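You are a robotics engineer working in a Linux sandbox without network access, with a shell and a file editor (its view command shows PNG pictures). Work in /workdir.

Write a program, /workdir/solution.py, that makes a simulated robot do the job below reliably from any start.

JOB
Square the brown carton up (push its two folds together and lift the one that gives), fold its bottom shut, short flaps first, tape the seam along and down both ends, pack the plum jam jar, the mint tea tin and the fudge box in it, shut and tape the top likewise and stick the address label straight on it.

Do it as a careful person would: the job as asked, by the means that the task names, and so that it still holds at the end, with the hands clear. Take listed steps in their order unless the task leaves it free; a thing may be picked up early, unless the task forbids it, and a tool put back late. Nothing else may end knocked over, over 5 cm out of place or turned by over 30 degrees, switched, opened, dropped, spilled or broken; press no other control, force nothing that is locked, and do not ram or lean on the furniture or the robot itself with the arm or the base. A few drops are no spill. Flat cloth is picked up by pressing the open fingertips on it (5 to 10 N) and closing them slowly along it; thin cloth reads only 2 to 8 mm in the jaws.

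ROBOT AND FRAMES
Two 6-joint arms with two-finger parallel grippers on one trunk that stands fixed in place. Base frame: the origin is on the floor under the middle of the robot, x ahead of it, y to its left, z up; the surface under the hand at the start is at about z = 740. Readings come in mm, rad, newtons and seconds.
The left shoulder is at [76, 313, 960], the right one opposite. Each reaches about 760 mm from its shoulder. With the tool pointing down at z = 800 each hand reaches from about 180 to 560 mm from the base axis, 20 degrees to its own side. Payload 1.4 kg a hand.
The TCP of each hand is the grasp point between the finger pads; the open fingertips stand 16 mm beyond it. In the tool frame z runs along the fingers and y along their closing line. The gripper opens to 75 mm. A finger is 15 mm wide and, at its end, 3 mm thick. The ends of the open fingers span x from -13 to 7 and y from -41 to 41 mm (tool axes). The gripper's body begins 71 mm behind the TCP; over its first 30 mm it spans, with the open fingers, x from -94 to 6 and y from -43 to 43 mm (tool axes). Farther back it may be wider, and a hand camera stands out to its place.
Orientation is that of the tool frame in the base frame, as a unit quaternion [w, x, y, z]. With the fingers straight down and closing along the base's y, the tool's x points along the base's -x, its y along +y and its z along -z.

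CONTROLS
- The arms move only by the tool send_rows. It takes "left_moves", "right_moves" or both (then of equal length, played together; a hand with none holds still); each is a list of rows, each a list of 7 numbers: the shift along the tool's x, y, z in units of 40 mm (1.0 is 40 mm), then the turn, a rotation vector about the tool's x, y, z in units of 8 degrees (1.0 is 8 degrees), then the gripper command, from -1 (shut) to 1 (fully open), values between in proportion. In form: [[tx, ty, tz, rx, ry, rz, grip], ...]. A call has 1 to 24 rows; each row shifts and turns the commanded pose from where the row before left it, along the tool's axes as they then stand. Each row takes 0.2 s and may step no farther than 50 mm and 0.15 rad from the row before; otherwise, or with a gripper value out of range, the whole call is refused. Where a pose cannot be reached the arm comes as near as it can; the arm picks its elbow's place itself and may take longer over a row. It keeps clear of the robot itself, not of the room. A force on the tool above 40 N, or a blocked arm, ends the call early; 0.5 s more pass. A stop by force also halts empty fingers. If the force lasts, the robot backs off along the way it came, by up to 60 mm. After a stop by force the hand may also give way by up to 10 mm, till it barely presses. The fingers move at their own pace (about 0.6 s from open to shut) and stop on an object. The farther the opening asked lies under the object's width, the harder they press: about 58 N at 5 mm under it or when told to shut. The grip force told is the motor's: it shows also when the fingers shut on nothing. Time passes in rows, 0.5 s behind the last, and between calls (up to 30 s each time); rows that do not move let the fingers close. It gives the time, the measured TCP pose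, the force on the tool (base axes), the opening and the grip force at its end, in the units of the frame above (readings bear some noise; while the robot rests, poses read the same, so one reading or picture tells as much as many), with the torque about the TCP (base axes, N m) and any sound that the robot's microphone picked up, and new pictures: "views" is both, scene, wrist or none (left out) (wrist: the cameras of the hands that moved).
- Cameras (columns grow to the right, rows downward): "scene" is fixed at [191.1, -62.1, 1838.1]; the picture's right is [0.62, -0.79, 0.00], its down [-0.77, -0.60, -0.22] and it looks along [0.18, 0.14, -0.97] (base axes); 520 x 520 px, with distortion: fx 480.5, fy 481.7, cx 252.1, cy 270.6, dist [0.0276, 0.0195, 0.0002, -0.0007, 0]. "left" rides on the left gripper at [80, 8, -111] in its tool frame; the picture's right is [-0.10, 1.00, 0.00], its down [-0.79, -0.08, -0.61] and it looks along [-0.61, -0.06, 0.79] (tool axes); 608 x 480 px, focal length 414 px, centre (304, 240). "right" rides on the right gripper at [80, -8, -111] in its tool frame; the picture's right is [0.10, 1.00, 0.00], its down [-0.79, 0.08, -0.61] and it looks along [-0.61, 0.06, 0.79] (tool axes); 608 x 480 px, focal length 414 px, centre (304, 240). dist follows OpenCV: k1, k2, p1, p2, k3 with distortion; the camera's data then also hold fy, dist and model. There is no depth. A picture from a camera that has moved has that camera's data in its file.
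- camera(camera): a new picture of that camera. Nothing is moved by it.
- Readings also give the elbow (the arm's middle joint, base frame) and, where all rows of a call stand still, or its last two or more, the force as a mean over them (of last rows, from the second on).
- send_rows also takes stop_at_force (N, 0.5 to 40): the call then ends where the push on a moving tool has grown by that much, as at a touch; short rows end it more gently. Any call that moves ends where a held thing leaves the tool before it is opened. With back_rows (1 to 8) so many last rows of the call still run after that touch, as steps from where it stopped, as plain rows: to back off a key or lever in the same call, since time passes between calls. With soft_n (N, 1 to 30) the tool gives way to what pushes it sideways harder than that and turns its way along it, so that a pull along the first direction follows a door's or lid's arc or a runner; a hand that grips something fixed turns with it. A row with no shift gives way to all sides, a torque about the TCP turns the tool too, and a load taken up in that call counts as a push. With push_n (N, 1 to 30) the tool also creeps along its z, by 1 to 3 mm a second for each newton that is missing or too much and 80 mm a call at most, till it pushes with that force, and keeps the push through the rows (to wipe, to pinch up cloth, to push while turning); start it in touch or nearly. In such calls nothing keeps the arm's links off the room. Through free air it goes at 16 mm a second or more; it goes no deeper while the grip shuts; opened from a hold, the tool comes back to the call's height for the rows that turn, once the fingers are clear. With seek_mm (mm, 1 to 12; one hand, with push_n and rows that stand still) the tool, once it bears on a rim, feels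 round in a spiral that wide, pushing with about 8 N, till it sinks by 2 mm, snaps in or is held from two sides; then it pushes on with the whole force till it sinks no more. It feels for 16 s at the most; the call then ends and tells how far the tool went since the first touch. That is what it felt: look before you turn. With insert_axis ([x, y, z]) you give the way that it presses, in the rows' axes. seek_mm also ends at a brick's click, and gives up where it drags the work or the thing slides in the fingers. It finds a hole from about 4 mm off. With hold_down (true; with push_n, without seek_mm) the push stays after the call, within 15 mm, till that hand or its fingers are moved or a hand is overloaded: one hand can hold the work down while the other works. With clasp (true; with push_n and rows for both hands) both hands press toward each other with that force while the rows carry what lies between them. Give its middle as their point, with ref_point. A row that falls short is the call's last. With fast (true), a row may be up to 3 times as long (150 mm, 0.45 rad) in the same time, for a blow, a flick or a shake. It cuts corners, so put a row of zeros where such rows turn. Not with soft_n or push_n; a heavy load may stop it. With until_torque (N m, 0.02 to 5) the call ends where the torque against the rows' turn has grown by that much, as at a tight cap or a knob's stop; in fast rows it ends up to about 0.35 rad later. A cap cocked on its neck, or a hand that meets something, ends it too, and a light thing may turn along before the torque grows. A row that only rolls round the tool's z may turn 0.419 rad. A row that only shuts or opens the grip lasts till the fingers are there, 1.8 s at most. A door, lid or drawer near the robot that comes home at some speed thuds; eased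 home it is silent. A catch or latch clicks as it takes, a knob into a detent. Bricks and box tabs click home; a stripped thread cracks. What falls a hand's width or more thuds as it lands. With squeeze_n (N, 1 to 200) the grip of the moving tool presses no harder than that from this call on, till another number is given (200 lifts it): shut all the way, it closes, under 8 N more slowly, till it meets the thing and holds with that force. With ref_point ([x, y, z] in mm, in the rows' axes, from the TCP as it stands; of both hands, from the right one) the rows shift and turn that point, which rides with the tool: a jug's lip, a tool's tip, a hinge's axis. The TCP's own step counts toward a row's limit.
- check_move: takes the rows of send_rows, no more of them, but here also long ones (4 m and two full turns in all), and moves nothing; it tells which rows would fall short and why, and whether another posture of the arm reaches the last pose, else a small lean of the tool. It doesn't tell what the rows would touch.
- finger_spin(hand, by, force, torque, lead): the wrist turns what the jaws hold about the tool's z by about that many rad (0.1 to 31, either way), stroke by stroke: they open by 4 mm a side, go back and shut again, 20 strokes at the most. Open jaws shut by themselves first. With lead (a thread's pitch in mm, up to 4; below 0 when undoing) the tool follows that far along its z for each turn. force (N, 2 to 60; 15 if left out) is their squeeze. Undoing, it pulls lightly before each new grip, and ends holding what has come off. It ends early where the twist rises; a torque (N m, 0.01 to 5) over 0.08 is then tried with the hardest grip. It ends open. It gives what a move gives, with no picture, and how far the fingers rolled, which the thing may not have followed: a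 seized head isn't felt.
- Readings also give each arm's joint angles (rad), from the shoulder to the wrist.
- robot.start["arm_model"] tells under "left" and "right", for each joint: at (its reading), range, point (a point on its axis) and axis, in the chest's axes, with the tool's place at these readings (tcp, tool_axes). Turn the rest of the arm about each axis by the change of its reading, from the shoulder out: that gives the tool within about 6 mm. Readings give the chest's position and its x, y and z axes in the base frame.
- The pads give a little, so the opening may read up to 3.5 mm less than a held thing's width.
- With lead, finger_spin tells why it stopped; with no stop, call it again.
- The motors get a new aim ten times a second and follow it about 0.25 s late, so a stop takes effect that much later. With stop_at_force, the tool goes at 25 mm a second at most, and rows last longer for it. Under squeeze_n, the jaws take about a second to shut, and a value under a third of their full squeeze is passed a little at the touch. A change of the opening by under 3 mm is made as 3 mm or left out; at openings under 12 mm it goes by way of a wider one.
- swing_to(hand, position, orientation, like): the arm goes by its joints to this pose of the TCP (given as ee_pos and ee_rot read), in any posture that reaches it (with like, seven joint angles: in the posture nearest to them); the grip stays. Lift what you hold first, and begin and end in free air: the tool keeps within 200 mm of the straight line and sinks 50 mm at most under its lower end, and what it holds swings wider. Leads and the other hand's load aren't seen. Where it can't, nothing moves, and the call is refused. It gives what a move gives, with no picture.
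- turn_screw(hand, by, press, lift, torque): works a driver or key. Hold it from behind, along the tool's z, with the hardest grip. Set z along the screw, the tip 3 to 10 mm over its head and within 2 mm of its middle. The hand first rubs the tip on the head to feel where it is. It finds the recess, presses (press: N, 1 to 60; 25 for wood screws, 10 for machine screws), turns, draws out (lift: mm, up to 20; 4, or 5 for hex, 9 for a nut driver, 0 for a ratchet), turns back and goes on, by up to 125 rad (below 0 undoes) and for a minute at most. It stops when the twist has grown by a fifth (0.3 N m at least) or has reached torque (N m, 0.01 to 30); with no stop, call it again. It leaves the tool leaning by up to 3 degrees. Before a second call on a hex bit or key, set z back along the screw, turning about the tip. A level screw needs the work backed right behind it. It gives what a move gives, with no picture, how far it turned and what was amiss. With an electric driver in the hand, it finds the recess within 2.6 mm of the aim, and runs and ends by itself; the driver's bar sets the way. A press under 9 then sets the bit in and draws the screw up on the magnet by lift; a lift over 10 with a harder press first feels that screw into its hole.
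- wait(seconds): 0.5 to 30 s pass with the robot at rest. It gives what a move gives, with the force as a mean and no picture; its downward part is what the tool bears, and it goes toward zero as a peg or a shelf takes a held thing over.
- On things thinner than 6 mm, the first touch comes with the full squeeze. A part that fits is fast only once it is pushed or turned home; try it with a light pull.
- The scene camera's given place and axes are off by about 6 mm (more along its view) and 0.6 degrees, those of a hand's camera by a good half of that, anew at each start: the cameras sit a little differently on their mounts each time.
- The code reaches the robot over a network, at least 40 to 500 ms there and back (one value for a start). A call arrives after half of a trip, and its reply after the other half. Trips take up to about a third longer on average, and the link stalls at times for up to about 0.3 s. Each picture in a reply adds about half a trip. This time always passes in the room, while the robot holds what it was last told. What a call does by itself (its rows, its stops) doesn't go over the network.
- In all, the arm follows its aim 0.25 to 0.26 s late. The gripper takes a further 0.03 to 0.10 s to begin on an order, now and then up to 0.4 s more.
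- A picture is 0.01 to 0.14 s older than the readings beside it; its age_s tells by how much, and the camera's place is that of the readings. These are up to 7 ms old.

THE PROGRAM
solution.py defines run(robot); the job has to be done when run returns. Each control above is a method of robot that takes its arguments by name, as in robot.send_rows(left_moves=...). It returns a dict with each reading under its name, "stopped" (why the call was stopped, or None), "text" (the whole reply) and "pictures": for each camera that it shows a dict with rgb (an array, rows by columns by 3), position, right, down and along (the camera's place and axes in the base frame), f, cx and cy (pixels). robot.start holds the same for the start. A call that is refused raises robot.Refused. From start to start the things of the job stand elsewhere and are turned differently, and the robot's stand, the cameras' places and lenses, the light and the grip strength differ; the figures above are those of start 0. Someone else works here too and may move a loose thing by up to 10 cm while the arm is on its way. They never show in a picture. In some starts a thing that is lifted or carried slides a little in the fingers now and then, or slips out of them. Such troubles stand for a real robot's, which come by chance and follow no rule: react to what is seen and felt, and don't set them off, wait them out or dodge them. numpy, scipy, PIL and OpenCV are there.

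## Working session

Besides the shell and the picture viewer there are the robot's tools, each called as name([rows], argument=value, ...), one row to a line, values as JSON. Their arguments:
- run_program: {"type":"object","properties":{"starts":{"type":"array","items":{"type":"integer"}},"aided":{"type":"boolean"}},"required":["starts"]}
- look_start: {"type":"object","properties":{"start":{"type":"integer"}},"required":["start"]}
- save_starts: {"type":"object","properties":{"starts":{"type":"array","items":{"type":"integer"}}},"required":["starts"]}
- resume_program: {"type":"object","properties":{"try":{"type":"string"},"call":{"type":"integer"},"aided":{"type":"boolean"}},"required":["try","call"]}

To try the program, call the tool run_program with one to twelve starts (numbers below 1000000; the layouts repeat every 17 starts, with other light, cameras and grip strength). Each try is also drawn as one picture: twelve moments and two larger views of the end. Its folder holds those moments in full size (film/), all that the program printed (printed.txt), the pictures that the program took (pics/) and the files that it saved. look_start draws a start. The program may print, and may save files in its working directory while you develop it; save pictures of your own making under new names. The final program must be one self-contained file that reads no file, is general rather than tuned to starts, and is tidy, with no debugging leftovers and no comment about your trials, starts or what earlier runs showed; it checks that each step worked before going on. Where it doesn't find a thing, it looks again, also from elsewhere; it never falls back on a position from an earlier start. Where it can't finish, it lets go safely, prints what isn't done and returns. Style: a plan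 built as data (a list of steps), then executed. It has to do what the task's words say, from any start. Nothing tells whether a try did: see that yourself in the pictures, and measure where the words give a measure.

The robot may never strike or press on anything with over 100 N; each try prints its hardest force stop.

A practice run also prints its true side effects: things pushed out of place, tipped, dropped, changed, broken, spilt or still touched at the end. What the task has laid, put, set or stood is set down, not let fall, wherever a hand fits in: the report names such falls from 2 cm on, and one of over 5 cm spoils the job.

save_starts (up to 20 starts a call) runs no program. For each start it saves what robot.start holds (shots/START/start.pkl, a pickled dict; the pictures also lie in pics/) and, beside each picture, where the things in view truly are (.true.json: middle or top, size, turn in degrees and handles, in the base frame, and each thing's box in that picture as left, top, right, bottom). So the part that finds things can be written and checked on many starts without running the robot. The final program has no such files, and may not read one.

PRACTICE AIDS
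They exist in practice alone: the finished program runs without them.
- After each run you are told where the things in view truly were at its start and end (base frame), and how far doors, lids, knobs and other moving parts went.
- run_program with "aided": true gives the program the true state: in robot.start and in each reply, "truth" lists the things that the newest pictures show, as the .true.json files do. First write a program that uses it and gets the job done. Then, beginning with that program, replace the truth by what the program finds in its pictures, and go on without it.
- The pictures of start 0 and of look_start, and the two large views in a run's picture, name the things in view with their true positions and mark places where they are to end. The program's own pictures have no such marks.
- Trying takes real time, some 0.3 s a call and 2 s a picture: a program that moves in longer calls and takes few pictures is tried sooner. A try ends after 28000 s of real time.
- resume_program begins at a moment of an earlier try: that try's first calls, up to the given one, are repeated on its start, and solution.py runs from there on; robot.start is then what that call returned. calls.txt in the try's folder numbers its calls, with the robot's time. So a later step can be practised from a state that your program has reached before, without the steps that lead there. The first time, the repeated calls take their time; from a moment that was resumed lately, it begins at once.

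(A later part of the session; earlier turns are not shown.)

```bash
cd /workdir && cat src/arm.py src/body.py
```

```text
# ---------------------------------------------------------------- moving the arms

FRICTION_LAG = np.radians([0.25, 0.55, 0.54, 0.45, 0.42, 0.32])
ROWS_PER_CALL = 24
CAMERA_PLACE = vec(80, 0, -111)
SIGHT_ANGLE = 21.0
PARKED = vec(-0.42, -0.41, 2.02, 1.15, 0.81, -1.05)
UNLOADED = 0.0, np.zeros(3)


class Arm:
    """One arm. Its aim and pose are true ones; its command is in terms of the motors' readings."""

    def __init__(self, hand, reply):
        self.hand = hand
        self.offset = np.zeros(6)
        self.mount = np.eye(4)
        self.trim = np.zeros(6)
        self.opening = OPEN
        self.holds, self.load, self.weight = False, NOTHING, UNLOADED
        self.read(reply)
        self.halt()

    def read(self, reply):
        self.reading = np.array(reply[self.hand + "_joint angles"])[[0, 1, 3, 4, 5, 6]]
        self.width = reply[self.hand + "_grip_width"]

    def halt(self):
        """After a stop the command is about where the arm stands."""
        self.command, self.aim, self.unsure = fk(self.hand, self.reading), self.pose, True
        self.heading = np.zeros(6)

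    def recalibrate(self, offset, mount, shift):
        aim, command = ik(self.hand, self.aim) - self.offset, ik(self.hand, self.command)
        self.offset, self.mount, BASE_SHIFT[self.hand] = offset, mount, shift
        self.aim, self.command = fk(self.hand, aim + offset), fk(self.hand, command)

    @property
    def q(self):
        return self.reading + self.offset

    @property
    def pose(self):
        return fk(self.hand, self.q)

    @property
    def tip(self):
        return apply(self.pose, TIP)

    def balls(self):
        return body(self.hand, self.q, self.width, self.load)

    def effort(self, point=TIP):
        """The force that the arm exerts at a point of the tool, from how far it trails its aim."""
        arms = np.array([torques(self.hand, self.q, f, apply(self.pose, point)) for f in np.eye(3)]).T
        weight = 1 / (STIFFNESS * FRICTION_LAG)
        lag = ik(self.hand, self.aim) - self.q
        return np.linalg.lstsq(arms * weight[:, None], lag * STIFFNESS * weight, rcond=None)[0]

    def weigh(self):
        weight, middle = self.weight
        self.weight = weight + np.clip(self.effort(middle)[2], -weight / 2, weight / 2), middle

    def learn(self, share):
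        """In free air, take a share of what the joints fall short into the coming commands."""
        short = ik(self.hand, self.aim) - self.q
        if np.abs(short).max() < 0.06:
            self.trim = np.clip(self.trim + share * short, -0.06, 0.06)

    def rows(self, aims, openings):
        """The rows that lead through the aims, leaning against the joints' friction."""
        rows = []
        for T, self.opening in zip(aims, openings):
            q = ik(self.hand, T)
            self.heading = np.clip(self.heading + (q - ik(self.hand, self.aim)) / 0.0015, -1, 1)
            sag = torques(self.hand, q, self.weight[0] * Z, apply(T, self.weight[1])) / STIFFNESS
            order = q - self.offset + self.heading * FRICTION_LAG + self.trim + sag
            command = fk(self.hand, np.clip(order, LOW + 0.01, HIGH - 0.01))
            command = blend(self.command, command, 1 / max(*(gap(self.command, command) / vec(49, 8.5)), 1))
            D = inv(self.command) @ command
            rows.append([*(D[:3, 3] / 40).tolist(), *(rotvec(D[:3, :3]) / 8).tolist(), 2 * self.opening / OPEN - 1])
            self.command, self.aim = command, T
        return rows


class Body:
    """Both arms, the cameras, and what is known to stand in the way."""

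    def __init__(self, robot):
        self.robot = robot
        self.arms = {h: Arm(h, robot.start) for h in HANDS}
        self.things = {"table": [TABLETOP]}
        self.rng = np.random.default_rng(0)
        self.worth = 0.0
        self.tints, self.scene_error = {}, np.eye(4)

    def call(self, name, **args):
        reply = getattr(self.robot, name)(**args)
        if "left_joint angles" in reply:
            for arm in self.arms.values():
                arm.read(reply)
        return reply

    def shapes(self, but=()):
        return [CHEST] + [s for name, parts in self.things.items() if name not in but for s in parts]

    def move(self, step=25.0, turn=6.0, hold=0, opening=None, ramp=False, squeeze=None, **paths):
        """Lead one hand or both straight through their poses; with ramp the opening changes in step with them."""
        paths = {h: np.reshape(p, (-1, 4, 4)) for h, p in paths.items()}
        aims = {h: [self.arms[h].aim] for h in paths}
        for k in range(len(next(iter(paths.values())))):
            n = int(max(np.max(gap(aims[h][-1], paths[h][k]) / vec(step, turn)) for h in paths) - 1e-3) + 1
            for h in paths:
                aims[h] += [blend(aims[h][-1], paths[h][k], i / n) for i in range(1, n + 1)]
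        openings = {}
        for h in paths:
            shares = np.minimum(np.arange(1, len(aims[h]) + hold) / (len(aims[h]) - 1 if ramp else 1), 1)
            openings[h] = self.arms[h].opening + shares * (0 if opening is None else opening - self.arms[h].opening)
            aims[h] = aims[h][1:] + aims[h][-1:] * hold
            if margin(ik(h, np.array(aims[h]))).min() < -0.1:
                raise Failed(f"the {h} arm cannot reach")
        extra = {"squeeze_n": squeeze} if squeeze else {}
        done = 0
        while done < len(aims[h]):
            rows = {h + "_moves": self.arms[h].rows(aims[h][done:done + ROWS_PER_CALL], openings[h][done:].tolist()) for h in paths}
            reply, played = self.call("send_rows", **rows, **extra), ROWS_PER_CALL
            if reply["stopped"] or opening is None and "out of reach" in reply["text"]:
                for h in paths:
                    self.arms[h].halt()
                brushed = re.search(r"row (\d+).*left the tool", reply["stopped"] or "")
                if not brushed or any(self.arms[h].holds for h in paths):
                    raise Failed(reply["stopped"] or "the arm fell short of its way")
                played = int(brushed[1])
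            done += played

    def grasp(self, hand, narrowest, widest, what, away, squeeze=200):
        """Shut the hand on a thing of a known width; having missed it, open and go away."""
        arm, opening = self.arms[hand], self.arms[hand].opening
        if not narrowest < self.grip(hand, 0, squeeze) < widest:
            self.release(hand, opening, away)
            raise Failed(f"the fingers missed {what}")
        arm.holds = True

    def grip(self, hand, opening, squeeze=200):
        arm, before = self.arms[hand], np.inf
        self.move(opening=opening, squeeze=squeeze, hold=1, **{hand: arm.aim})
        while squeeze < 200 and arm.width < before - 1:
            before = arm.width
            self.call("wait", seconds=0.5)
        return arm.width

    def release(self, hand, opening, *away):
        """Open the hand and withdraw it. Opening under load shifts the command, so it is set anew afterwards."""
        arm = self.arms[hand]
        arm.holds, arm.load, arm.weight = False, NOTHING, UNLOADED
        self.move(hold=1, **{hand: arm.aim})
        self.grip(hand, opening)
        self.move(step=20, **{hand: away})
        self.swing(hand, ik(hand, arm.aim))

    def ease(self, **goals):
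        """In free air, go in stages, each of which makes up for what the one before fell short."""
        starts = {h: self.arms[h].aim for h in goals}
        for share in (0.45, 0.75, 1):
            self.move(step=10, hold=1, **{h: blend(starts[h], T, share) for h, T in goals.items()})
            for h in goals:
                self.arms[h].learn(0.7)

    def swing(self, hand, q):
        """Go by the joints, which also makes the command exactly known."""
        arm = self.arms[hand]
        order = np.clip(q - arm.offset, LOW + 0.05, HIGH - 0.05)
        T = fk(hand, order)
        self.call("swing_to", hand=hand, position=(T[:3, 3] - BASE_SHIFT[hand]).tolist(),
                  like=np.insert(order, 2, 0).tolist(),
                  orientation=np.roll(Rotation.from_matrix(T[:3, :3]).as_quat(), 1).tolist())
        arm.command, arm.aim, arm.unsure = T, fk(hand, order + arm.offset), False

    def room(self, hand, q, opening, but=(), touching=(), holding=(), load=None, other=None, near=(), avoid=()):
        """The clearance of postures from the things, the other arm and the shapes to avoid.

        The fingers may be holding some things, and their tips touching some things and the shapes in near.
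        """
        balls = body(hand, q, opening, self.arms[hand].load if load is None else load)
        shapes = [*self.shapes((*but, *touching, *holding)), *avoid]
        arms = [] if "arm" in but else [Balls(bulky(self.arms[OTHER[hand]].balls() if other is None else other))]
        lean = balls[..., N_TIP:, :].copy()
        lean[..., :N_FINGER - N_TIP, 3] -= 9
        return np.min([clearance(balls, shapes), clearance(bulky(balls), arms),
                       clearance(lean, [*near, *(s for n in touching for s in self.things[n])]),
                       clearance(balls[..., N_FINGER:, :], [s for n in holding for s in self.things[n]])], 0)

    def travel(self, hand, T, opening=None, but=(), step=40.0):
        """Go to a pose by a free way."""
        arm = self.arms[hand]
        widths = {arm.width, arm.width if opening is None else opening}
        start = ik(hand, arm.aim)
        path = find_path(start, ik(hand, T),
                         lambda q: np.min([self.room(hand, q, w, but) for w in widths], 0) - 18, self.rng)
        q = np.vstack([between(a, b, 0.02)[1:] for a, b in zip(path, path[1:])])
        poses, aims = fk(hand, q), [arm.aim]
        for A, B in zip(poses, poses[1:]):
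            if np.max(gap(aims[-1], B) / vec(step, step / 6)) > 1:
                aims.append(A)
        self.move(step=42, turn=7, hold=1, opening=opening, **{hand: aims[1:] + [T]})
        if not arm.unsure:
            arm.learn(0.6)
        elif self.room(hand, arm.q, arm.width) > 15:
            self.swing(hand, ik(hand, T))

    def look(self, camera):
        """A picture of a hand's camera or of the scene's, placed where the camera truly is."""
        view = View(self.call("camera", camera=camera)["pictures"][camera])
        view.tint = self.tints.get(camera)
        if camera in HANDS:
            arm = self.arms[camera]
            view.hand, view.reading = camera, arm.reading
            view.held = inv(shifted(fk(camera, arm.reading), -BASE_SHIFT[camera])) @ view.T
            view.T = arm.pose @ view.held @ arm.mount
            view.mask_jaws(arm.width)
        else:
            view.T = self.scene_error @ view.T
            view.mask_points(apply(CHEST.T, LATTICE * CHEST.half))
        for hand in set(HANDS) - {camera}:
            view.mask_balls(self.arms[hand].balls())
        return view

    def choose(self, hand, paths, opening, cost=0.0, want=15.0, also=None, avoid=None, **how):
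        """Of the paths (options by poses) the one that the arm does with most to spare, and its worth.

        The worth is 0 less the cost where there is plenty of reach and room, and under -5 where either is lacking.
        For each pose, also may list shapes that only the fingertips are to touch, and avoid those that nothing is to.
        """
        q = ik(hand, paths)
        reach = margin(q - self.arms[hand].offset).min(-1)
        hope = np.minimum(reach, 0.3) / 0.3 - 1 - cost - 10 * (reach < 0.09)
        order, best = np.argsort(-hope), (None, -5.01)
        for part in np.array_split(order, len(order) // 250 + 1):
            worth = hope[part]
            for k in np.argsort(np.arange(q.shape[1])[::-1] % 3, kind="stable"):
                part, worth = part[worth > best[1]], worth[worth > best[1]]
                if len(part):
                    room = self.room(hand, q[part, k], opening, near=also[k] if also else (), avoid=avoid[k] if avoid else (), **how)
                    worth = np.minimum(worth, hope[part] + 2 * np.minimum(room, want) / want - 2 - 5 * (room < 0))
            if len(part):
                best = max(best, (part[worth.argmax()], worth.max()), key=lambda option: option[1])
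        return best

    def best(self, hand, paths, *args, **how):
        k, worth = self.choose(hand, paths, *args, **how) if len(paths) else (None, -9)
        if worth < -5:
            raise Failed(f"no room or reach for the {hand} hand")
        self.worth += worth
        return paths[k]

    def best_of(self, plan, options, enough=None):
        """Of the plans that can be made for the options (or of the first so many), the one with most to spare."""
        before, rated = self.worth, []
        for option in options:
            self.worth = before
            with contextlib.suppress(Failed):
                made = plan(*option)
                rated.append((self.worth, made))
            if len(rated) == enough:
                break
        if not rated:
            raise Failed("no room or reach for the hands")
        self.worth, made = max(rated, key=lambda option: option[0])
        return made

    def best_place(self, places, plan, enough=12):
        return self.best_of(lambda *place: (plan(vec(*place)), vec(*place)), places, enough)[1]

    def feel_down(self, **poses):
        """Set the fingertips down from above their poses; gives the poses at the height where they landed."""
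        self.ease(**{h: shifted(T, 8 * Z) for h, T in poses.items()})
        self.move(step=4, hold=1, **{h: [T, loaded(h, shifted(T, -2 * Z), -2.5 * Z, TOE)] for h, T in poses.items()})
        return {h: shifted(T, Z * (apply(self.arms[h].pose, TOE) - apply(T, TOE))) for h, T in poses.items()}

    def look_at(self, hand, target, distance, yaw=None, dip=55.0, roll=0.0, opening=OPEN, but=()):
        """A picture of the target from about that far, looking along yaw and down by dip."""
        if yaw is None:
            yaw = bearing(target - arm_base(hand))
        far, turn, tilt, twist = grid((0.85, 1, 1.2), range(-60, 61, 15), range(-24, 25, 12), range(-60, 61, 30))
        R = down(yaw + turn, 90 - dip - tilt, roll + twist) @ ry(SIGHT_ANGLE)
        sight = down(yaw + turn, 90 - dip - tilt)[:, :, 2]
        eye = target - sight * (distance * far)[:, None]
        poses = pose(eye - R @ CAMERA_PLACE, R)
        line = np.linspace(eye, target, 8, axis=1)[:, :-1]
        hidden = Balls(self.arms[OTHER[hand]].balls()).distance(np.concatenate([line, line[..., :1] * 0 + 50], -1)) < 0
        cost = np.abs(turn) / 90 + np.abs(tilt) / 50 + np.abs(twist) / 100 + 2 * np.abs(far - 1) + 2 * hidden
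        T, = self.best(hand, poses[:, None], opening, cost, want=35, but=but)
        self.travel(hand, T, opening, but)
        return self.look(hand)

    def park(self, hand):
        """Take a hand out of the way, to where its camera still sees the work."""
        self.travel(hand, fk(hand, PARKED))

    def reach(self, poses, opening):
        """Bring both hands to their poses, first the one whose way is free."""
        openings = opening if isinstance(opening, dict) else dict.fromkeys(poses, opening)
        try:
            for hand, T in poses.items():
                self.travel(hand, T, openings[hand])
        except Blocked:
            self.park(list(poses)[-1])
            for hand, T in poses.items():
                self.travel(hand, T, openings[hand])

    def need_room(self, boxes, spare, but=()):
        points = np.vstack([apply(b.T, LATTICE * b.half) for b in boxes])
        room = clearance(np.c_[points, np.zeros(len(points))], self.shapes(("table", "carton", *but)))
        if room < spare:
            raise Failed("no room for the carton")
        self.worth += min(room, 40) / 40 - 1

    def need_table(self, *points):
        if min(cv2.pointPolygonTest(self.table, (p[0], p[1]), True) for p in points) < 12:
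            raise Failed("too near the table's edge")

# ---------------------------------------------------------------- shapes and clearance

TABLE = 740.0
OPEN = 75.0
TIP = vec(-3.0, 0.0, 16.0)
TOE = vec(5.0, 0.0, 15.0)  # the corner of the fingers' ends on the camera's side
FINGERTIP = np.array([  # x, y beyond the pad, z, radius
    [-10, 1.5, 13, 3], [4, 1.5, 13, 3], [-15, 3, 4, 4], [-6, 3, 4, 4], [3, 3, 4, 4]], float)
FINGER = np.array([
    [-22, 5, -7, 6], [-11, 5, -7, 6], [1, 5, -7, 6], [-33, 8, -21, 8], [-17, 8, -21, 8], [-1, 8, -21, 8],
    [-50, 10, -37, 10], [-27, 10, -37, 10], [-3, 10, -37, 10], [-86, 12, -54, 13], [-60, 12, -54, 13],
    [-33, 12, -54, 13], [-6, 12, -54, 13], [3, 20, -54, 5], [3, 15, -38, 4]], float)
PALM = np.array([[x, y, -72, 15] for x in (-83, -46, -9) for y in (-31, 0, 31)]
                + [[x, y, -62, 6] for x in (-90, 2) for y in (-39, 39)] + [[-84, 0, -94, 16], [-44, 0, -105, 31], [-44, 0, -135, 31], [-44, 0, -168, 31]]
                + [[x, 0, -118, 7] for x in (0, 20, 40, 60)] + [[85, 0, -116, 18]], float)
N_TIP, N_FINGER = 2 * len(FINGERTIP), 2 * (len(FINGERTIP) + len(FINGER))
LINK_RADII = vec(38, 36, 30, 36, 36, 32, 32, 34, 38, 42, 48, 40, 40, 50, 50)
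NOTHING = np.zeros((0, 4))


YAW, LEAN, TWIST = grid(range(-180, 180, 15), range(0, 91, 10), range(-180, 180, 20))
YAW, LEAN, TWIST = (a[(LEAN > 0) | (YAW == 0)] for a in (YAW, LEAN, TWIST))
ATTITUDES = down(YAW, LEAN, TWIST - YAW)


def tip_at(p, R):
    """The tool pose that puts the middle of the fingers' ends at p."""
    return pose(np.asarray(p, float) - R @ TIP, R)


def overhang(normal, R):
    """How far the corners of the shut fingers' ends stand out against a surface's normal."""
    return np.sum(np.abs(np.sum(R * normal[..., None], -2)) * vec(9, 3, 0), -1, keepdims=True)


def touch_at(p, normal, R):
    """The tool pose in which the shut fingers' ends just touch a surface at p."""
    return tip_at(p + normal * overhang(normal, R), R)


def toes(p, towards, slant, lean, side):
    """Poses with the toe at p, the fingers' flat slanting towards a direction, and the fingers leaning across it."""
    R = axes_zx(towards * sin(slant)[:, None] - Z * cos(slant)[:, None], side[:, None] * np.cross(Z, towards)) @ ry(-lean)
    return pose(p - R @ TOE, R)


def hand_balls(opening):
    jaws = [(part + vec(0, opening / 2, 0, 0)) * vec(1, s, 1, 1) for part in (FINGERTIP, FINGER) for s in (1, -1)]
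    return np.vstack(jaws + [PALM])


def placed(T, balls):
    p = balls[:, :3] @ np.swapaxes(T[..., :3, :3], -1, -2) + T[..., None, :3, 3]
    return np.concatenate([p, np.broadcast_to(balls[:, 3:], p.shape[:-1] + (1,))], -1)


def body(hand, q, opening, load=NOTHING):
    """Spheres round the fingertips, the fingers, the hand, the arm and the load, in this order."""
    T, p, a = chain(hand, q)
    p, a = np.moveaxis(p, -2, 0), np.moveaxis(a, -2, 0)
    ahead = -SIDE[hand] * a[4]
    pts = [p[4] + ahead * 50, p[4] + ahead * 72, (p[3] + p[4]) / 2, p[3] + a[3] * 15, p[3] - a[3] * 15]
    pts += [p[3] + (p[2] - p[3]) * s for s in (0.15, 0.32, 0.5, 0.7, 0.85, 1.0)]
    pts += [p[2] + (p[1] - p[2]) * s for s in (0.3, 0.6, 1.0)] + [p[0] - 40 * Z]
    pts = np.stack(pts, -2)
    links = np.concatenate([pts, np.broadcast_to(LINK_RADII[:, None], pts.shape[:-1] + (1,))], -1)
    return np.concatenate([placed(T, hand_balls(opening)), links, placed(T, load)], -2)


def bulky(balls):
    """The robot keeps its arms' links farther from each other than they need to be."""
    return balls + np.where(balls[..., 3:] < 30, 4, 28) * vec(0, 0, 0, 1)


class Box:
    def __init__(self, T, size):
        self.T, self.half = T, np.asarray(size, float) / 2

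    def distance(self, balls):
        d = np.abs((balls[..., :3] - self.T[:3, 3]) @ self.T[:3, :3]) - self.half
        return (norm(np.maximum(d, 0)) + np.minimum(d.max(-1), 0) - balls[..., 3]).min(-1)

    def hides(self, points, eye):
        start, d = apply(inv(self.T), points), (eye - points) @ self.T[:3, :3] + 1e-9
        near, far = np.sort([(-self.half - start) / d, (self.half - start) / d], 0)
        return np.maximum(near.max(-1), 3 / norm(d)) < np.minimum(far.min(-1), 1)


class Cylinder(Box):
    def distance(self, balls):
        p = (balls[..., :3] - self.T[:3, 3]) @ self.T[:3, :3]
        d = np.stack([norm(p[..., :2]), np.abs(p[..., 2])], -1) - self.half[1:]
        return (norm(np.maximum(d, 0)) + np.minimum(d.max(-1), 0) - balls[..., 3]).min(-1)


class Balls:
    def __init__(self, balls):
        self.balls = balls

    def distance(self, balls):
        a, b = balls[..., :3], self.balls[:, :3]
        squared = np.sum(a * a, -1)[..., None] + np.sum(b * b, -1) - 2 * a @ b.T
        return ((np.sqrt(np.maximum(squared, 0)) - self.balls[:, 3]).min(-1) - balls[..., 3]).min(-1)

    def hides(self, points, eye):
        d, centres = unit(points - eye), self.balls[:, :3] - eye
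        depth = np.clip(d @ centres.T, 0, norm(points - eye)[:, None] - 3)
        return (norm(centres - depth[..., None] * d[:, None]) < self.balls[:, 3]).any(-1)


class Chest(Box):
    """The plate that carries the arms; their own mounts do not count against it."""

    def __init__(self):
        super().__init__(pose((59, 0, 860)), (238, 840, 72))

    def distance(self, balls):
        return super().distance(balls + (balls[..., 3:] == LINK_RADII[-1]) * vec(0, 0, 500, 0))


def standing(T, size, foot=TABLE):
    """A box that stands where T does."""
    return Box(pose((T[0, 3], T[1, 3], foot + size[2] / 2), T[:3, :3]), size)


def clearance(balls, shapes):
    return np.min([s.distance(balls) for s in shapes] + [np.full(balls.shape[:-2], 999.0)], 0)


LATTICE = grid(np.linspace(-1, 1, 7), (-1, 1), np.linspace(-1, 1, 4)).T
CHEST = Chest()
TABLETOP = Box(pose((500, 0, TABLE - 100)), (3000, 3000, 200))


# ---------------------------------------------------------------- paths

def between(a, b, step=0.04):
    return np.linspace(a, b, int(np.abs(b - a).max() / step) + 2)


def find_path(start, goal, room, rng):
    """Joint waypoints from start to goal; room tells for postures how much clearance they have to spare."""
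    ends = np.minimum(room(np.array([start, goal])), 0) - 1.5

    def free(a, b):
        q = between(a, b)
        allowed = [slack * np.clip(1.5 - np.abs(q - end).max(1) / 0.25, 0, 1) for end, slack in zip((start, goal), ends)]
        return np.all(room(q) >= np.minimum(*allowed))

    trees = [[(start, None)], [(goal, None)]]
    path = [start, goal] if free(start, goal) else None
    for n in range(2500):
        if path:
            break
        grown, far = trees[n % 2], trees[1 - n % 2]
        aim = start + (goal - start) * rng.random() + rng.normal(0, 0.25 + n / 1500, 6) - vec(0, 0.2, 0.1, 0, 0, 0)
        near = min(grown, key=lambda node: norm(node[0] - aim))
        aim = near[0] + (aim - near[0]) * min(1, rng.uniform(0.15, 0.9) / norm(aim - near[0]))
        aim = np.clip(aim, np.maximum(LOW, vec(-9, -9, 0.5, -9, -9, -9)) + 0.12, HIGH - 0.12)
        if not free(near[0], aim):
            continue
        grown.append((aim, near))
        meet = min(far, key=lambda node: norm(node[0] - aim))
        if free(aim, meet[0]):
            halves = [[], []]
            for half, node in zip(halves, (grown[-1], meet)[::-1 if n % 2 else 1]):
                while node:
                    half.append(node[0])
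                    node = node[1]
            path = halves[0][::-1] + halves[1]
    if not path:
        raise Blocked("no free way for the arm")
    short = [path[0]]
    while len(path) > 1:
        path = path[next((k for k in range(len(path) - 1, 1, -1) if free(path[0], path[k])), 1):]
        short.append(path[0])
    return short
```

```bash
cd /workdir && cat src/carton.py src/square.py src/gun.py exp/aid.py exp/dev.py
```

```text
# ---------------------------------------------------------------- the carton's shape

LONG, SHORT, BOARD, FLAP = 220.0, 150.0, 3.5, 76.0
WALL_LENGTH = vec(LONG, SHORT, LONG, SHORT)
HALF_DEPTH = vec(50.5, 47.0, 50.5, 47.0)
LYING = np.column_stack([-Y, Z, -X])


def panel_frames(shear, flaps):
    """Frames of the four walls, then of the upper and the lower flaps: x along the hinge, y inward, z outward."""
    shear, flaps = np.asarray(shear, float)[..., None], np.asarray(flaps, float)
    across = vec(-1, 0, 1, 0) * SHORT / 2
    walls = flat(vec(0, 1, 0, -1) * LONG / 2 + across * cos(shear), across * sin(shear),
                 vec(0, 0, 180, 180) + vec(0, 1, 0, 1) * shear)
    upper = walls @ pose(HALF_DEPTH[:, None] * Z, rx(-flaps[..., :4]))
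    lower = walls @ turned(ry(180)) @ pose(HALF_DEPTH[:, None] * Z, rx(-flaps[..., 4:]))
    return np.concatenate(np.broadcast_arrays(walls, upper, lower), -3)


def lying_pose(place, shear):
    """The carton's frame when it lies on the wall whose middle is at place (x, y, yaw), its bottom to the robot."""
    offset = np.stack(np.broadcast_arrays(0.0, -SHORT / 2 * cos(shear), TABLE + BOARD + SHORT / 2 * sin(shear)), -1)
    return flat(*place) @ pose(offset, LYING)


class Carton:
    """Walls 0 and 2 are the long ones. Flaps 0 to 3 are at the end being worked on; 0 degrees is open, 90 shut."""

    def __init__(self, T, shear=90.0, flaps=(0,) * 8):
        self.T, self.shear, self.flaps = T, shear, np.array(flaps, float)

    @property
    def taped(self):
        return self.flaps[4:].min() > 60

    def frames(self):
        return self.T @ panel_frames(self.shear, self.flaps)

    def shapes(self, but=()):
        parts = [((0, -BOARD / 2, 0), (a, BOARD, 2 * h)) for a, h in zip(WALL_LENGTH, HALF_DEPTH)]
        parts += [((0, -BOARD / 2, FLAP / 2), (a - 2 * BOARD, BOARD, FLAP)) for a in np.tile(WALL_LENGTH, 2)]
        return [Box(F @ pose(p), size) for k, (F, (p, size)) in enumerate(zip(self.frames(), parts)) if k not in but]

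    def base(self):
        """Place (x, y, yaw) of the wall that the lying carton rests on."""
        return vec(*self.frames()[0, :2, 3], bearing(-self.T[:3, 2]))

# ---------------------------------------------------------------- squaring the carton

TABLE_FRICTION = 0.55
FLAP_END = HALF_DEPTH[0] + FLAP
LOOSENED, PAST_SQUARE, FULLY_BENT = 44.0, 104.0, 135.0
BUT_CARTON = dict(but=("arm", "carton"), touching=("table",))


def lying(place, shear):
    return Carton(lying_pose(place, shear), shear)


def along_short_wall(shear, radius=SHORT, out=BOARD):
    """A point on the short wall that rises, in the frame of the wall that lies on the table."""
    return vec(0, -LONG / 2 - radius * cos(shear) - out * sin(shear), TABLE + BOARD + radius * sin(shear) - out * cos(shear))


def to_far_fold(shear):
    return unit(vec(0, LONG + SHORT * cos(shear), -SHORT * sin(shear)))


def plan_slide(job, carton, goal):
    start, end, paths = flat(*carton.base()), flat(*goal), {}
    top = TABLE + 2 * BOARD + SHORT * sin(carton.shear) * vec(0.2, 1)
    for hand, y, z in zip(HANDS, (80, -150), top):
        spots = np.array([[apply(F, (x, y, z + up)) for F, up in ((start, 50), (start, 0), (end, 0), (end, 50))]
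                          for x in (0, 45, 95)])
        options = touch_at(spots[:, None], Z, ATTITUDES[:, None]).reshape(-1, 4, 4, 4)
        other = body("left", ik("left", paths["left"]), 0).reshape(-1, 4) if paths else None
        paths[hand] = job.best(hand, options, 0, np.add.outer((0, 0.2, 0.5), LEAN / 60).ravel(), other=other,
                               but=("carton",) if paths else ("arm", "carton"), touching=("table",))
    return paths


def slide(job, goal):
    """Press on the flat carton with both hands and draw it to the goal."""
    paths = plan_slide(job, job.carton, goal)
    job.reach({h: P[0] for h, P in paths.items()}, 0)
    drag = {h: 5 * (1.1 * TABLE_FRICTION * unit(P[2, :3, 3] - P[1, :3, 3]) - Z) for h, P in paths.items()}
    job.move(step=8, hold=1, **{h: [P[1], loaded(h, P[1], -5 * Z), loaded(h, P[1], drag[h]), loaded(h, P[2], drag[h])]
                                for h, P in paths.items()})
    job.move(step=12, **{h: [loaded(h, P[2], -3 * Z), P[2], P[3]] for h, P in paths.items()})


def plan_loosening(job, carton):
    F = flat(*carton.base())
    pin, fold = apply(F, (-FLAP_END - 9, -15, TABLE + 3)), apply(F, vec(-20, -LONG / 2 - SHORT - 10, TABLE + 3))
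    job.need_table(pin, fold)
    slant, lean, side = grid((22, 27, 32), range(0, 51, 10), (1, -1))
    left, = job.best("left", toes(pin, F[:3, 0], slant, lean, side)[:, None], 0,
                     abs(slant - 27) / 20 + abs(lean - 15) / 100, want=12, **BUT_CARTON)
    slant, lean, side = grid((28, 35, 42), range(0, 41, 10), (1, -1))
    right, = job.best("right", toes(fold, F[:3, 1], slant, lean, side)[:, None], 0,
                      abs(slant - 42) / 30 + abs(lean - 10) / 60, want=12, **BUT_CARTON)
    return dict(left=left, right=right)


def loosen(job):
    """Dead flat, the folds only lock when pushed: hold the lower flap by its bare rim and raise the free fold."""
    ahead, across = flat(*job.carton.base())[:3, :2].T
    poses = plan_loosening(job, job.carton)
    job.reach({h: shifted(T, 40 * Z) for h, T in poses.items()}, 0)
    left, right = job.feel_down(**poses).values()
    job.move(step=6, left=[shifted(left, 6 * Z), shifted(left, 6 * Z - 18 * ahead)], right=[shifted(right, 2 * Z)] * 2)
    job.ease(left=shifted(left, 6 * Z + 3 * ahead))
    job.move(step=3, hold=1, left=shifted(left, 6 * Z + 15 * ahead))
    pin = pose(job.arms["left"].pose[:3, 3] - 3 * Z, left[:3, :3])
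    job.move(step=4, hold=1, left=[pin, loaded("left", pin, ahead - 11 * Z, TOE)])
    pinned = 1.3 < (apply(job.arms["left"].pose, TOE) - apply(left, TOE))[2] < 6.5
    right = shifted(right, 1.5 * Z + 9 * across)
    turn = flat(0, 0, bearing(ahead))[:3, :3]

    def lifted(shear):
        push = min(2 + shear / 6, 6) * turn @ to_far_fold(shear)
        way = turn @ (along_short_wall(shear) - along_short_wall(2))
        return loaded("right", shifted(right, way), push + Z, TOE), loaded("left", pin, ahead - 11 * Z - push * vec(0.5, 0.5, 0), TOE)

    if pinned:
        job.move(step=3, right=right)
        arc = [lifted(s) for s in np.linspace(2, LOOSENED, 8)]
        job.move(step=6, hold=3, right=[a[0] for a in arc], left=[a[1] for a in arc])
        job.move(step=10, right=[a[0] for a in arc[:1:-1]], left=[a[1] for a in arc[:1:-1]])
    job.move(step=10, left=[pin, shifted(pin, 6 * Z - 15 * ahead), shifted(pin, 50 * Z - 25 * ahead)],
             right=[shifted(right, 20 * Z - 5 * across), shifted(right, 25 * Z - 10 * across), shifted(right, 60 * Z - 10 * across)])
    if not pinned:
        raise Failed("the fingertip missed the lower flap's rim")


def plan_bending(job, carton, shear):
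    """The right hand's way with the free fold as the carton is bent to that shear, and the shears on it."""
    F = flat(*carton.base())
    shears = np.linspace(carton.shear, shear, int(shear - carton.shear) // 7 + 2)
    for s in shears[::-5]:
        job.need_room(lying(carton.base(), s).shapes(), 8)
    spots = [along_short_wall(s) + vec(-15, -3, -12) if s < 90 else along_short_wall(s, SHORT - 12, BOARD + 3) - 15 * X
             for s in shears]
    spots = apply(F, [spots[0] - 10 * Y] + spots)
    spots[:, 2] = np.maximum(spots[:, 2], TABLE + 6)
    slant, lean, side = grid((8, 14, 20), range(0, 51, 10), (1, -1))
    options = np.stack([toes(p, F[:3, 1], slant, lean, side) for p in spots], 1)
    return job.best("right", options, 0, abs(slant - 14) / 20 + abs(lean - 10) / 100, want=12, **BUT_CARTON), shears


def bend(job, left, press, right, shears, seconds):
    """While the left hand holds, the right one pushes the free fold along its arc, and lets it back."""
    turn = rz(job.carton.base()[2])
    job.reach(dict(right=shifted(right[0], 45 * Z)), 0)
    job.ease(right=right[0])
    dips = np.interp(shears, (0, 90, FULLY_BENT), (-4, 27, 65))
    sizes = np.interp(shears, (shears[0], shears[0] + 25, 100, 125, FULLY_BENT), (2, 6.5, 5.5, 6, 10))
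    pushes = [size * turn @ vec(0, cos(dip), -sin(dip)) for size, dip in zip(sizes, dips)]
    job.move(step=7, hold=1, right=[loaded("right", shifted(T, 4 * turn @ Y), f, TOE) for T, f in zip(right[1:], pushes)],
             left=[loaded("left", left, -press * Z - f * vec(0.6, 0.6, 0), TOE) for f in pushes])
    job.watch()
    job.call("wait", seconds=seconds)
    back = right[1:][shears > shears[-1] - 62][::-1]
    job.move(step=8, right=[*back, shifted(back[-1], 45 * Z - 15 * turn @ Y)])
    job.move(step=10, left=[left, shifted(left, -15 * left[:3, 2] + 5 * Z), shifted(left, -70 * left[:3, 2])])


def plan_pushing(job, carton):
    F = flat(*carton.base())
    stop = apply(F, (-15, LONG / 2 + 8, TABLE + 3))
    job.need_table(stop)
    slant, lean, side = grid((30, 38, 46), range(0, 41, 10), (1, -1))
    left, = job.best("left", toes(stop, -F[:3, 1], slant, lean, side)[:, None], 0, abs(slant - 42) / 25 + lean / 100,
                     want=12, **BUT_CARTON)
    return left, *plan_bending(job, carton, PAST_SQUARE)


def push_folds(job):
    """One hand stops a fold; the other pushes the opposite fold towards it and lifts it till the carton is square."""
    left, *way = plan_pushing(job, job.carton)
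    job.reach(dict(left=shifted(left, 40 * Z)), 0)
    left = job.feel_down(left=left)["left"]
    job.move(step=8, left=loaded("left", left, -9 * Z, TOE))
    bend(job, left, 9, *way, 3)


def plan_setting(job, carton):
    place = carton.base()
    depth, k = grid((15, 28, 40), range(len(ATTITUDES)))
    R = ATTITUDES[k.astype(int)]
    spots = apply(flat(*place), np.c_[depth - FLAP_END, 0 * k + 15, 0 * k + TABLE + BOARD])
    touch = touch_at(spots, Z, R)
    options = np.stack([shifted(touch, 25 * Z - 60 * R[:, :, 2]), shifted(touch, 20 * Z), touch], 1)
    walls = [lying(place, s).shapes(but=(0, 4)) for s in (carton.shear, carton.shear, FULLY_BENT)]
    walls[2] += walls[0]
    left = job.best("left", options, 0, (40 - depth) / 40 + LEAN[k.astype(int)] / 80, want=12, also=walls, **BUT_CARTON)
    return left, *plan_bending(job, carton, FULLY_BENT)


def set_square(job):
    """The creases spring back, so hold the carton down from inside and bend it well past square."""
    left, *way = plan_setting(job, job.carton)
    job.reach(dict(left=left[0]), 0)
    job.move(step=10, left=[left[1], left[2], loaded("left", left[2], -13 * Z)])
    bend(job, left[2], 13, *way, 15)

# ---------------------------------------------------------------- the tape gun

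# The gun's frame: origin in the handle's middle, x towards the roll, y to its upper side, z up as it lies.
ROLL, ROLLER = vec(130, 25, 0), vec(235, -34, 0)
GUN_LEVEL = TABLE + 29
GUN_WEIGHT, GUN_MIDDLE = 4.0, vec(110, 0, -5)
GUN_BALLS = np.array([(x, 0, 0, 14) for x in range(-48, 60, 20)]
                     + [(*(ROLL + p), 15) for z in (-14, 14) for p in circle(40, z, 10)]
                     + [(*(ROLLER + (x, y, z)), 12) for x, y in ((0, 0), (-10, 14), (-37, 8), (-65, 10)) for z in (-17, 17)])
TAPING_GRASP = pose((38, 0, -6), down(0, 10, 180))
SHIFTING_GRASPS = pose((22, 0, -4), down(0, np.arange(20, 51, 10)))


def lying_gun(place):
    return flat(*place, GUN_LEVEL)


def pick_and_place(starts, ends, lift):
    """Hand poses for moving a thing: before the grasp, at it, lifted, over the goal, at it, and withdrawn."""
    return np.stack([starts @ pose(-60 * Z), starts, shifted(starts, lift * Z), shifted(ends, lift * Z), ends,
                     ends @ pose(-60 * Z)], -3)


def plan_gun_shift(job, start, goal):
    A, B = lying_gun(start), lying_gun(goal)
    way = np.vstack([placed(blend(A, B, s), GUN_BALLS) for s in np.linspace(0.25, 1, 4)])
    if clearance(way, job.shapes(("gun", "table"))) < 12:
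        raise Failed("no room for the tape gun")
    job.need_table(*apply(B, [ROLL + 30 * X, ROLL - 50 * Y, ROLL - 50 * X, ROLLER]))
    return job.best("right", pick_and_place(A @ SHIFTING_GRASPS, B @ SHIFTING_GRASPS, 14), 55, but=("gun", "arm"), touching=("table",))


def plan_gun_grasp(job, place):
    T = lying_gun(place) @ TAPING_GRASP
    return job.best("right", np.array([[T @ pose(-60 * Z), T, shifted(T, 110 * Z)]]), 55, but=("gun", "arm"), touching=("table",))


def gun_spot(job, home):
    """A place near the gun's own where it can be taken the other way round, as taping needs."""
    dx, dy, yaw = grid(range(-60, 101, 20), range(-120, 61, 20), range(20, 91, 10))
    spots = home + np.c_[dx, dy, yaw]
    grasps = lying_gun(spots.T) @ TAPING_GRASP
    cost = norm((spots - home) * (1, 1, 2)) / 400 - np.minimum(margin(ik("right", grasps)), 0.3) / 0.15
    return job.best_place(spots[np.argsort(cost)][:300], lambda spot: (plan_gun_grasp(job, spot), plan_gun_shift(job, home, spot)), 6)


def take_handle(job, above, T):
    job.travel("right", above, 55)
    job.ease(right=T)
    job.grasp("right", 15, 27, "the tape gun's handle", above)
    job.arms["right"].weight = GUN_WEIGHT, apply(inv(T) @ lying_gun(job.gun), GUN_MIDDLE)


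def leave_handle(job, T, place):
    job.move(step=8, hold=1, right=T)
    job.release("right", 55, T @ pose(-60 * Z))
    job.gun, job.things["gun"] = place, [Balls(placed(lying_gun(place), GUN_BALLS))]


def shift_gun(job, goal):
    path = plan_gun_shift(job, job.gun, goal)
    take_handle(job, *path[:2])
    job.move(step=12, turn=5, right=path[2:4])
    leave_handle(job, path[4], goal)


def take_gun(job):
    path = plan_gun_grasp(job, job.gun)
    take_handle(job, *path[:2])
    del job.things["gun"]
    job.gun_in_hand = inv(TAPING_GRASP)
    job.arms["right"].load = placed(job.gun_in_hand, GUN_BALLS)
    job.move(step=15, hold=1, right=path[2])
    job.arms["right"].weigh()


def put_gun_down(job):
    T = lying_gun(job.gun) @ inv(job.gun_in_hand)
    job.travel("right", shifted(T, 70 * Z))
    job.ease(right=shifted(T, 12 * Z))
    leave_handle(job, T, job.gun)


def gun_at(seam, x, z, steep):
    """The gun with its roller at x along the seam and z over it, and its handle raised by steep."""
    R = ry(-np.asarray(steep, float)) @ np.column_stack([-X, Z, Y])
    return seam @ pose(np.stack(np.broadcast_arrays(x, 0, z), -1) - R @ ROLLER, R)

# ---- truth stand-ins
def all_truth(job):
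    t={}
    for e in job.robot.log:
        for x in e['r'].get('truth',[]): t[x['name']]=x
    return t
def true_carton(t,old=None):
    W=['front','right','back','left']; fl=np.zeros(8) if old is None else old[1].copy(); sh=2.0 if old is None else old[0]; A=[];B=[]
    for n,e in t.items():
        w=n.split()[2:]
        if not n.startswith('brown carton') or 'now' not in e: continue
        if w[1]=='wall': sh=180-e['now'] if w[0]=='back' else e['now']
        else: fl[W.index(w[0])+4*(w[1]=='top')]=e['now']
    S=Carton(np.eye(4),sh,fl).shapes()
    for n,e in t.items():
        w=n.split()[2:]
        if not n.startswith('brown carton') or w==['inside']: continue
        k=0 if not w else W.index(w[0])+{'wall':0,'bottom':4,'top':8}[w[1]]
        A.append(S[k].T[:3,3]); B.append(e['centre'])
        if 'axis' in e and k>3: A.append(Carton(np.eye(4),sh,fl).frames()[k,:3,3]); B.append(e['pivot'])
    A,B=np.array(A),np.array(B,float); R=Rotation.align_vectors(B-B.mean(0),A-A.mean(0))[0].as_matrix()
    return pose(B.mean(0)-R@A.mean(0),R),sh,fl
def peek(job,cams=('scene',),say=True):
    if globals().get('DRY'): return job.carton
    t={}
    for c in cams: t.update(truth(job,c))
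    T,sh,fl=true_carton(t,getattr(job,'_tc',None)); job._tc=(sh,fl)
    if T[2,2]<-0.7: T,sh,fl=T@turned(rx(180)),180-sh,fl[[6,5,4,7,2,1,0,3]]
    if say: print('  ',job.robot.n,'T',T[:3,3],'z',(T[:3,2]*100).round(),'x',(T[:3,0]*100).round(),'sh',sh,'fl',fl.astype(int))
    return Carton(T,sh,fl)
def true_things(job):
    t={x['name']:x for x in job.robot.start['truth']}; t.update(all_truth(job))
    F=lambda n:flat(*t[n]['centre'][:2],t[n]['yaw'])
    job.things.pop('unexplored',None)
    job.things['feeder']=[standing(F('label feeder'),(120,118,75)),standing(F('address label'),(76,114,8),810)]
    job.things['tray']=[standing(F('gift tray'),(200,170,12))]
    for n in ('plum jam jar','mint tea tin','fudge box'): job.things[n]=[standing(F(n),t[n]['size'],744)]
    job.things['gun']=[standing(F('blue tape gun'),(307,125,58))]
    P=job.points; P=P[(P[:,2]>830)&(P[:,2]<1010)&(P[:,0]<900)&(np.abs(P[:,1])<500)&(P[:,0]>560)]
    best=max((np.linalg.lstsq(np.c_[P[k,1:],np.ones(3)],P[k,0],rcond=None)[0] for k in job.rng.integers(len(P),size=(200,3))),key=lambda c:np.sum(np.abs(np.c_[P[:,1:],np.ones(len(P))]@c-P[:,0])<3))
    P=P[np.abs(np.c_[P[:,1:],np.ones(len(P))]@best-P[:,0])<3]
    R=axes_zx(vec(1,-best[0],-best[1]),-Z); c=P.mean(0); y=P@R[:,1]; c=c+R[:,1]*((y.min()+y.max())/2-c@R[:,1]); c=c+R[:,0]*(872-c[2])/R[2,0]
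    job.things['leaflet']=[Box(pose(c+R[:,2]*40,R),(310,460,80))]
    print('leaflet',c,R[:,2]*100,np.ptp(y)); job.t0=t
def see(job,*a,dry=None):
    job.carton=dry if dry and globals().get('DRY') else peek(job,*a); job.things['carton']=job.carton.shapes()
def watch(job): peek(job)
Body.watch=watch
def true_gun(job,cam='right'):
    if globals().get('DRY'): return job.gun
    t=truth(job,cam).get('blue tape gun'); print('   gun',t and {k:v for k,v in t.items() if k not in('name','size')})
    return t and vec(*t['handles'][0][:2],t['yaw'])
TABLE10=np.array([(265,-700),(265,190),(500,600),(1000,600),(1000,-700)],'f4')
DRY_=lambda: globals().get('DRY')
def gunshow(job):
    a=job.arms['right']; G=a.pose@inv(TAPING_GRASP); print('  ',job.robot.n,'h',G[:3,3],'c',apply(G,(93.5,16,0)),'r',apply(G,ROLLER),'F',a.effort(apply(inv(TAPING_GRASP),ROLLER)),'trim',a.trim*57,'W %.1f'%a.weight[0]); return G
def after(job,dry): see(job,('scene','left','right'),dry=dry)
def relshow(job,hand,k,opening):
    if DRY_(): return
    c=peek(job,say=False); a=job.arms[hand]; E=apply(a.pose,finger_edges(opening)[0]); W=c.frames()[k]
    P=apply(inv(c.frames()[4+k]),E); toe=P[E[:,2].argmin()]
    print('   fl %.0f sh %.1f box'%(c.flaps[k],c.shear),apply(inv(job.carton.frames()[k]),W[:3,3])[:2],'toe',toe[1:],'F',a.effort(TOE)@W[:3,:3],'tilt %.1f'%np.degrees(np.arccos(c.T[2,2])),'legs',c.flaps[[4,6]],'w',a.width,[e['r'][hand+'_grip_force'] for e in job.robot.log if 'left_grip_force' in e['r']][-1])
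def expect(job,carton): job.carton=carton; job.things['carton']=carton.shapes()
Body.expect=expect
_peek=peek
def peek(job,cams=('scene',),say=True):
    c=_peek(job,cams,say)
    if c.T[2,2]>0.9 and c.T[0,0]<0: c=Carton(c.T@turned(rz(180)),c.shear,c.flaps[[2,3,0,1,6,7,4,5]])
    return c
def true_goods(job,cams=('scene','left')):
    t=dict(job.t0)
    if not DRY_():
        for c in cams: t.update(truth(job,c))
        t.update(all_truth(job))
    for g in job.goods:
        if DRY_() and g.T is not None: continue
        e=t[g.name]; g.T=flat(*e['centre'][:2],e['yaw'],e['centre'][2]-g.size[2]/2); job.things[g.name]=[g.shape(g.T)]
        print('    ',g.name,apply(inv(job.carton.T),e['centre']),'z',e['centre'][2],'yaw %.0f'%wrap(e['yaw']-bearing(job.carton.T[:,0]),180),'tilt',e.get('tilt'))
def goodshow(job,g):
    if DRY_(): return
    c=peek(job,('scene',),say=False); e=all_truth(job)[g.name]
    print('      ',c.T[:2,3],c.flaps[:4],'F',job.arms['left'].effort(),apply(inv(c.T),e['centre'])[:2],'foot',e['centre'][2]-g.size[2]/2,'tilt',e.get('tilt'),'toe',apply(inv(c.T),apply(job.arms['left'].pose,TOE)))
def true_gun_in_hand(job):
    if DRY_(): return
    t=truth(job,'scene').get('blue tape gun') or truth(job,'right').get('blue tape gun'); G=job.arms['right'].pose@job.gun_in_hand
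    h,c=apply(inv(G),t['handles'][0][:3]),apply(inv(G),t['centre'])-(93.5,16,0); d=c+(c-h)*1.4
    print('   gun off handle',h,'centre',c,'roller',d); job.gun_in_hand=job.gun_in_hand@pose(d*(0.7,0.7,0.8))

# ================================================================ development only
import pickle, json, os, time, traceback
np.set_printoptions(precision=1,suppress=True,linewidth=170)
_log=open('out.txt','w')
def print(*a): _log.write(' '.join(str(x) for x in a)+'\n'); _log.flush()
RESUME=None
_tr=open('trace.txt','w')
class Spy:
    def __init__(s,robot,n): s.robot=robot; s.start=robot.start; s.n=n; s.log=[]; s.Refused=robot.Refused; s.last=robot.start
    def __getattr__(s,name):
        def f(**kw):
            r=getattr(s.robot,name)(**kw); s.n+=1; s.last=r
            s.log.append(dict(n=s.n,name=name,r={k:v for k,v in r.items() if k!='pictures'}))
            if 'left_joint angles' in r and s.job:
                import sys; fr=sys._getframe(1)
                while fr.f_code.co_name in('call','move','grip','grasp','ease','<dictcomp>'): fr=fr.f_back
                o=f'{s.n} {fr.f_code.co_name}:{fr.f_lineno} t{r["time_s"]:.0f}'
                for h,a in s.job.arms.items():
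                    a.read(r)
                    if h+'_moves' in kw or kw.get('hand')==h or name=='wait': o+=f' {h[0]} {apply(a.pose,TOE)} F{a.effort(TOE)} w{a.width:.0f}'
                s.log[-1]['order']={h:(ik(h,a.command),a.heading.copy(),ik(h,a.aim)-a.offset) for h,a in s.job.arms.items()}
                _tr.write(' '.join(o.split())+'\n'); _tr.flush()
            if r.get('stopped'): print('  STOP',s.n,r['stopped'][:150])
            for l in r.get('text','').split('\n')[1:]:
                if ':' not in l[:50] and l.strip() or 'sound' in l or 'heard' in l: print('  NOTE',s.n,l[:150])
            return r
        return f
class _P(pickle.Pickler):
    def reducer_override(s,o):
        if isinstance(o,type) and globals().get(o.__name__) is o and o.__module__==Spy.__module__: return (_cls,(o.__name__,))
        return NotImplemented
    def persistent_id(s,o): return '_cls' if o is _cls else None
def _cls(n): return globals()[n]
class _U(pickle.Unpickler):
    def persistent_load(s,p): return _cls
def mark(job,name):
    d=dict(job.__dict__); d.pop('robot'); d['_base']=dict(BASE_SHIFT)
    with open(f'state_{name}.pkl','wb') as f: _P(f).dump((job.robot.n,d))
    print('== mark',name,'call',job.robot.n,'t',[e['r']['time_s'] for e in [{'r':{'time_s':0}}]+job.robot.log if 'time_s' in e['r']][-1],'real %.0f'%(time.time()-_t0))
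def _rundir(run):
    import glob
    n,_,s=str(run).partition('_')
    return glob.glob(f'/workdir/runs/{int(n):03d}_'+(f'start{s}' if s else '*'))[0]
def load_state(run,name):
    return _U(open(_rundir(run)+f'/state_{name}.pkl','rb')).load()
_t0=time.time()
def show(job,*hs):
    for h in hs or HANDS:
        a=job.arms[h]; print('  ',job.robot.n,h[0],'tip',a.tip,'e',a.pose[:3,3]-a.aim[:3,3],rotvec(a.pose[:3,:3]@a.aim[:3,:3].T),'F',a.effort(),'w',a.width)
def truth(job,cam='scene'):
    return {t['name']:t for t in job.call('camera',camera=cam).get('truth',[])}
def angles(t):
    o=[]
    for n,e in t.items():
        if n=='brown carton': o.append('C%s y%s t%s'%([int(x) for x in e['centre']],e['yaw'],e['tilt']))
        elif n.startswith('brown carton') and 'now' in e and (abs(e['now'])>3 or 'wall' in n) and n[13:]!='back wall': o.append(''.join(w[0] for w in n.split()[2:])+'=%d'%e['now'])
    print('     A',' '.join(sorted(o)))
def run(robot):
    job=JOB(robot); job.robot=Spy(robot,0); job.robot.job=job
    if RESUME:
        job.robot.n,d=load_state(*RESUME); job.__dict__.update(d); BASE_SHIFT.update(d['_base'])
        for a in job.arms.values(): a.__dict__.setdefault('weight',UNLOADED); a.__dict__.setdefault('holds',False)
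    try: main(job)
    except Exception: print(traceback.format_exc()[-900:])
    finally: pickle.dump(job.robot.log,open('log.pkl','wb'))
JOB=Body
def step(f,job,*a):
    try: return f(job,*a)
    except Failed as e:
        if not globals().get('DRY'): raise
        print('# dry',f.__name__,e)
```

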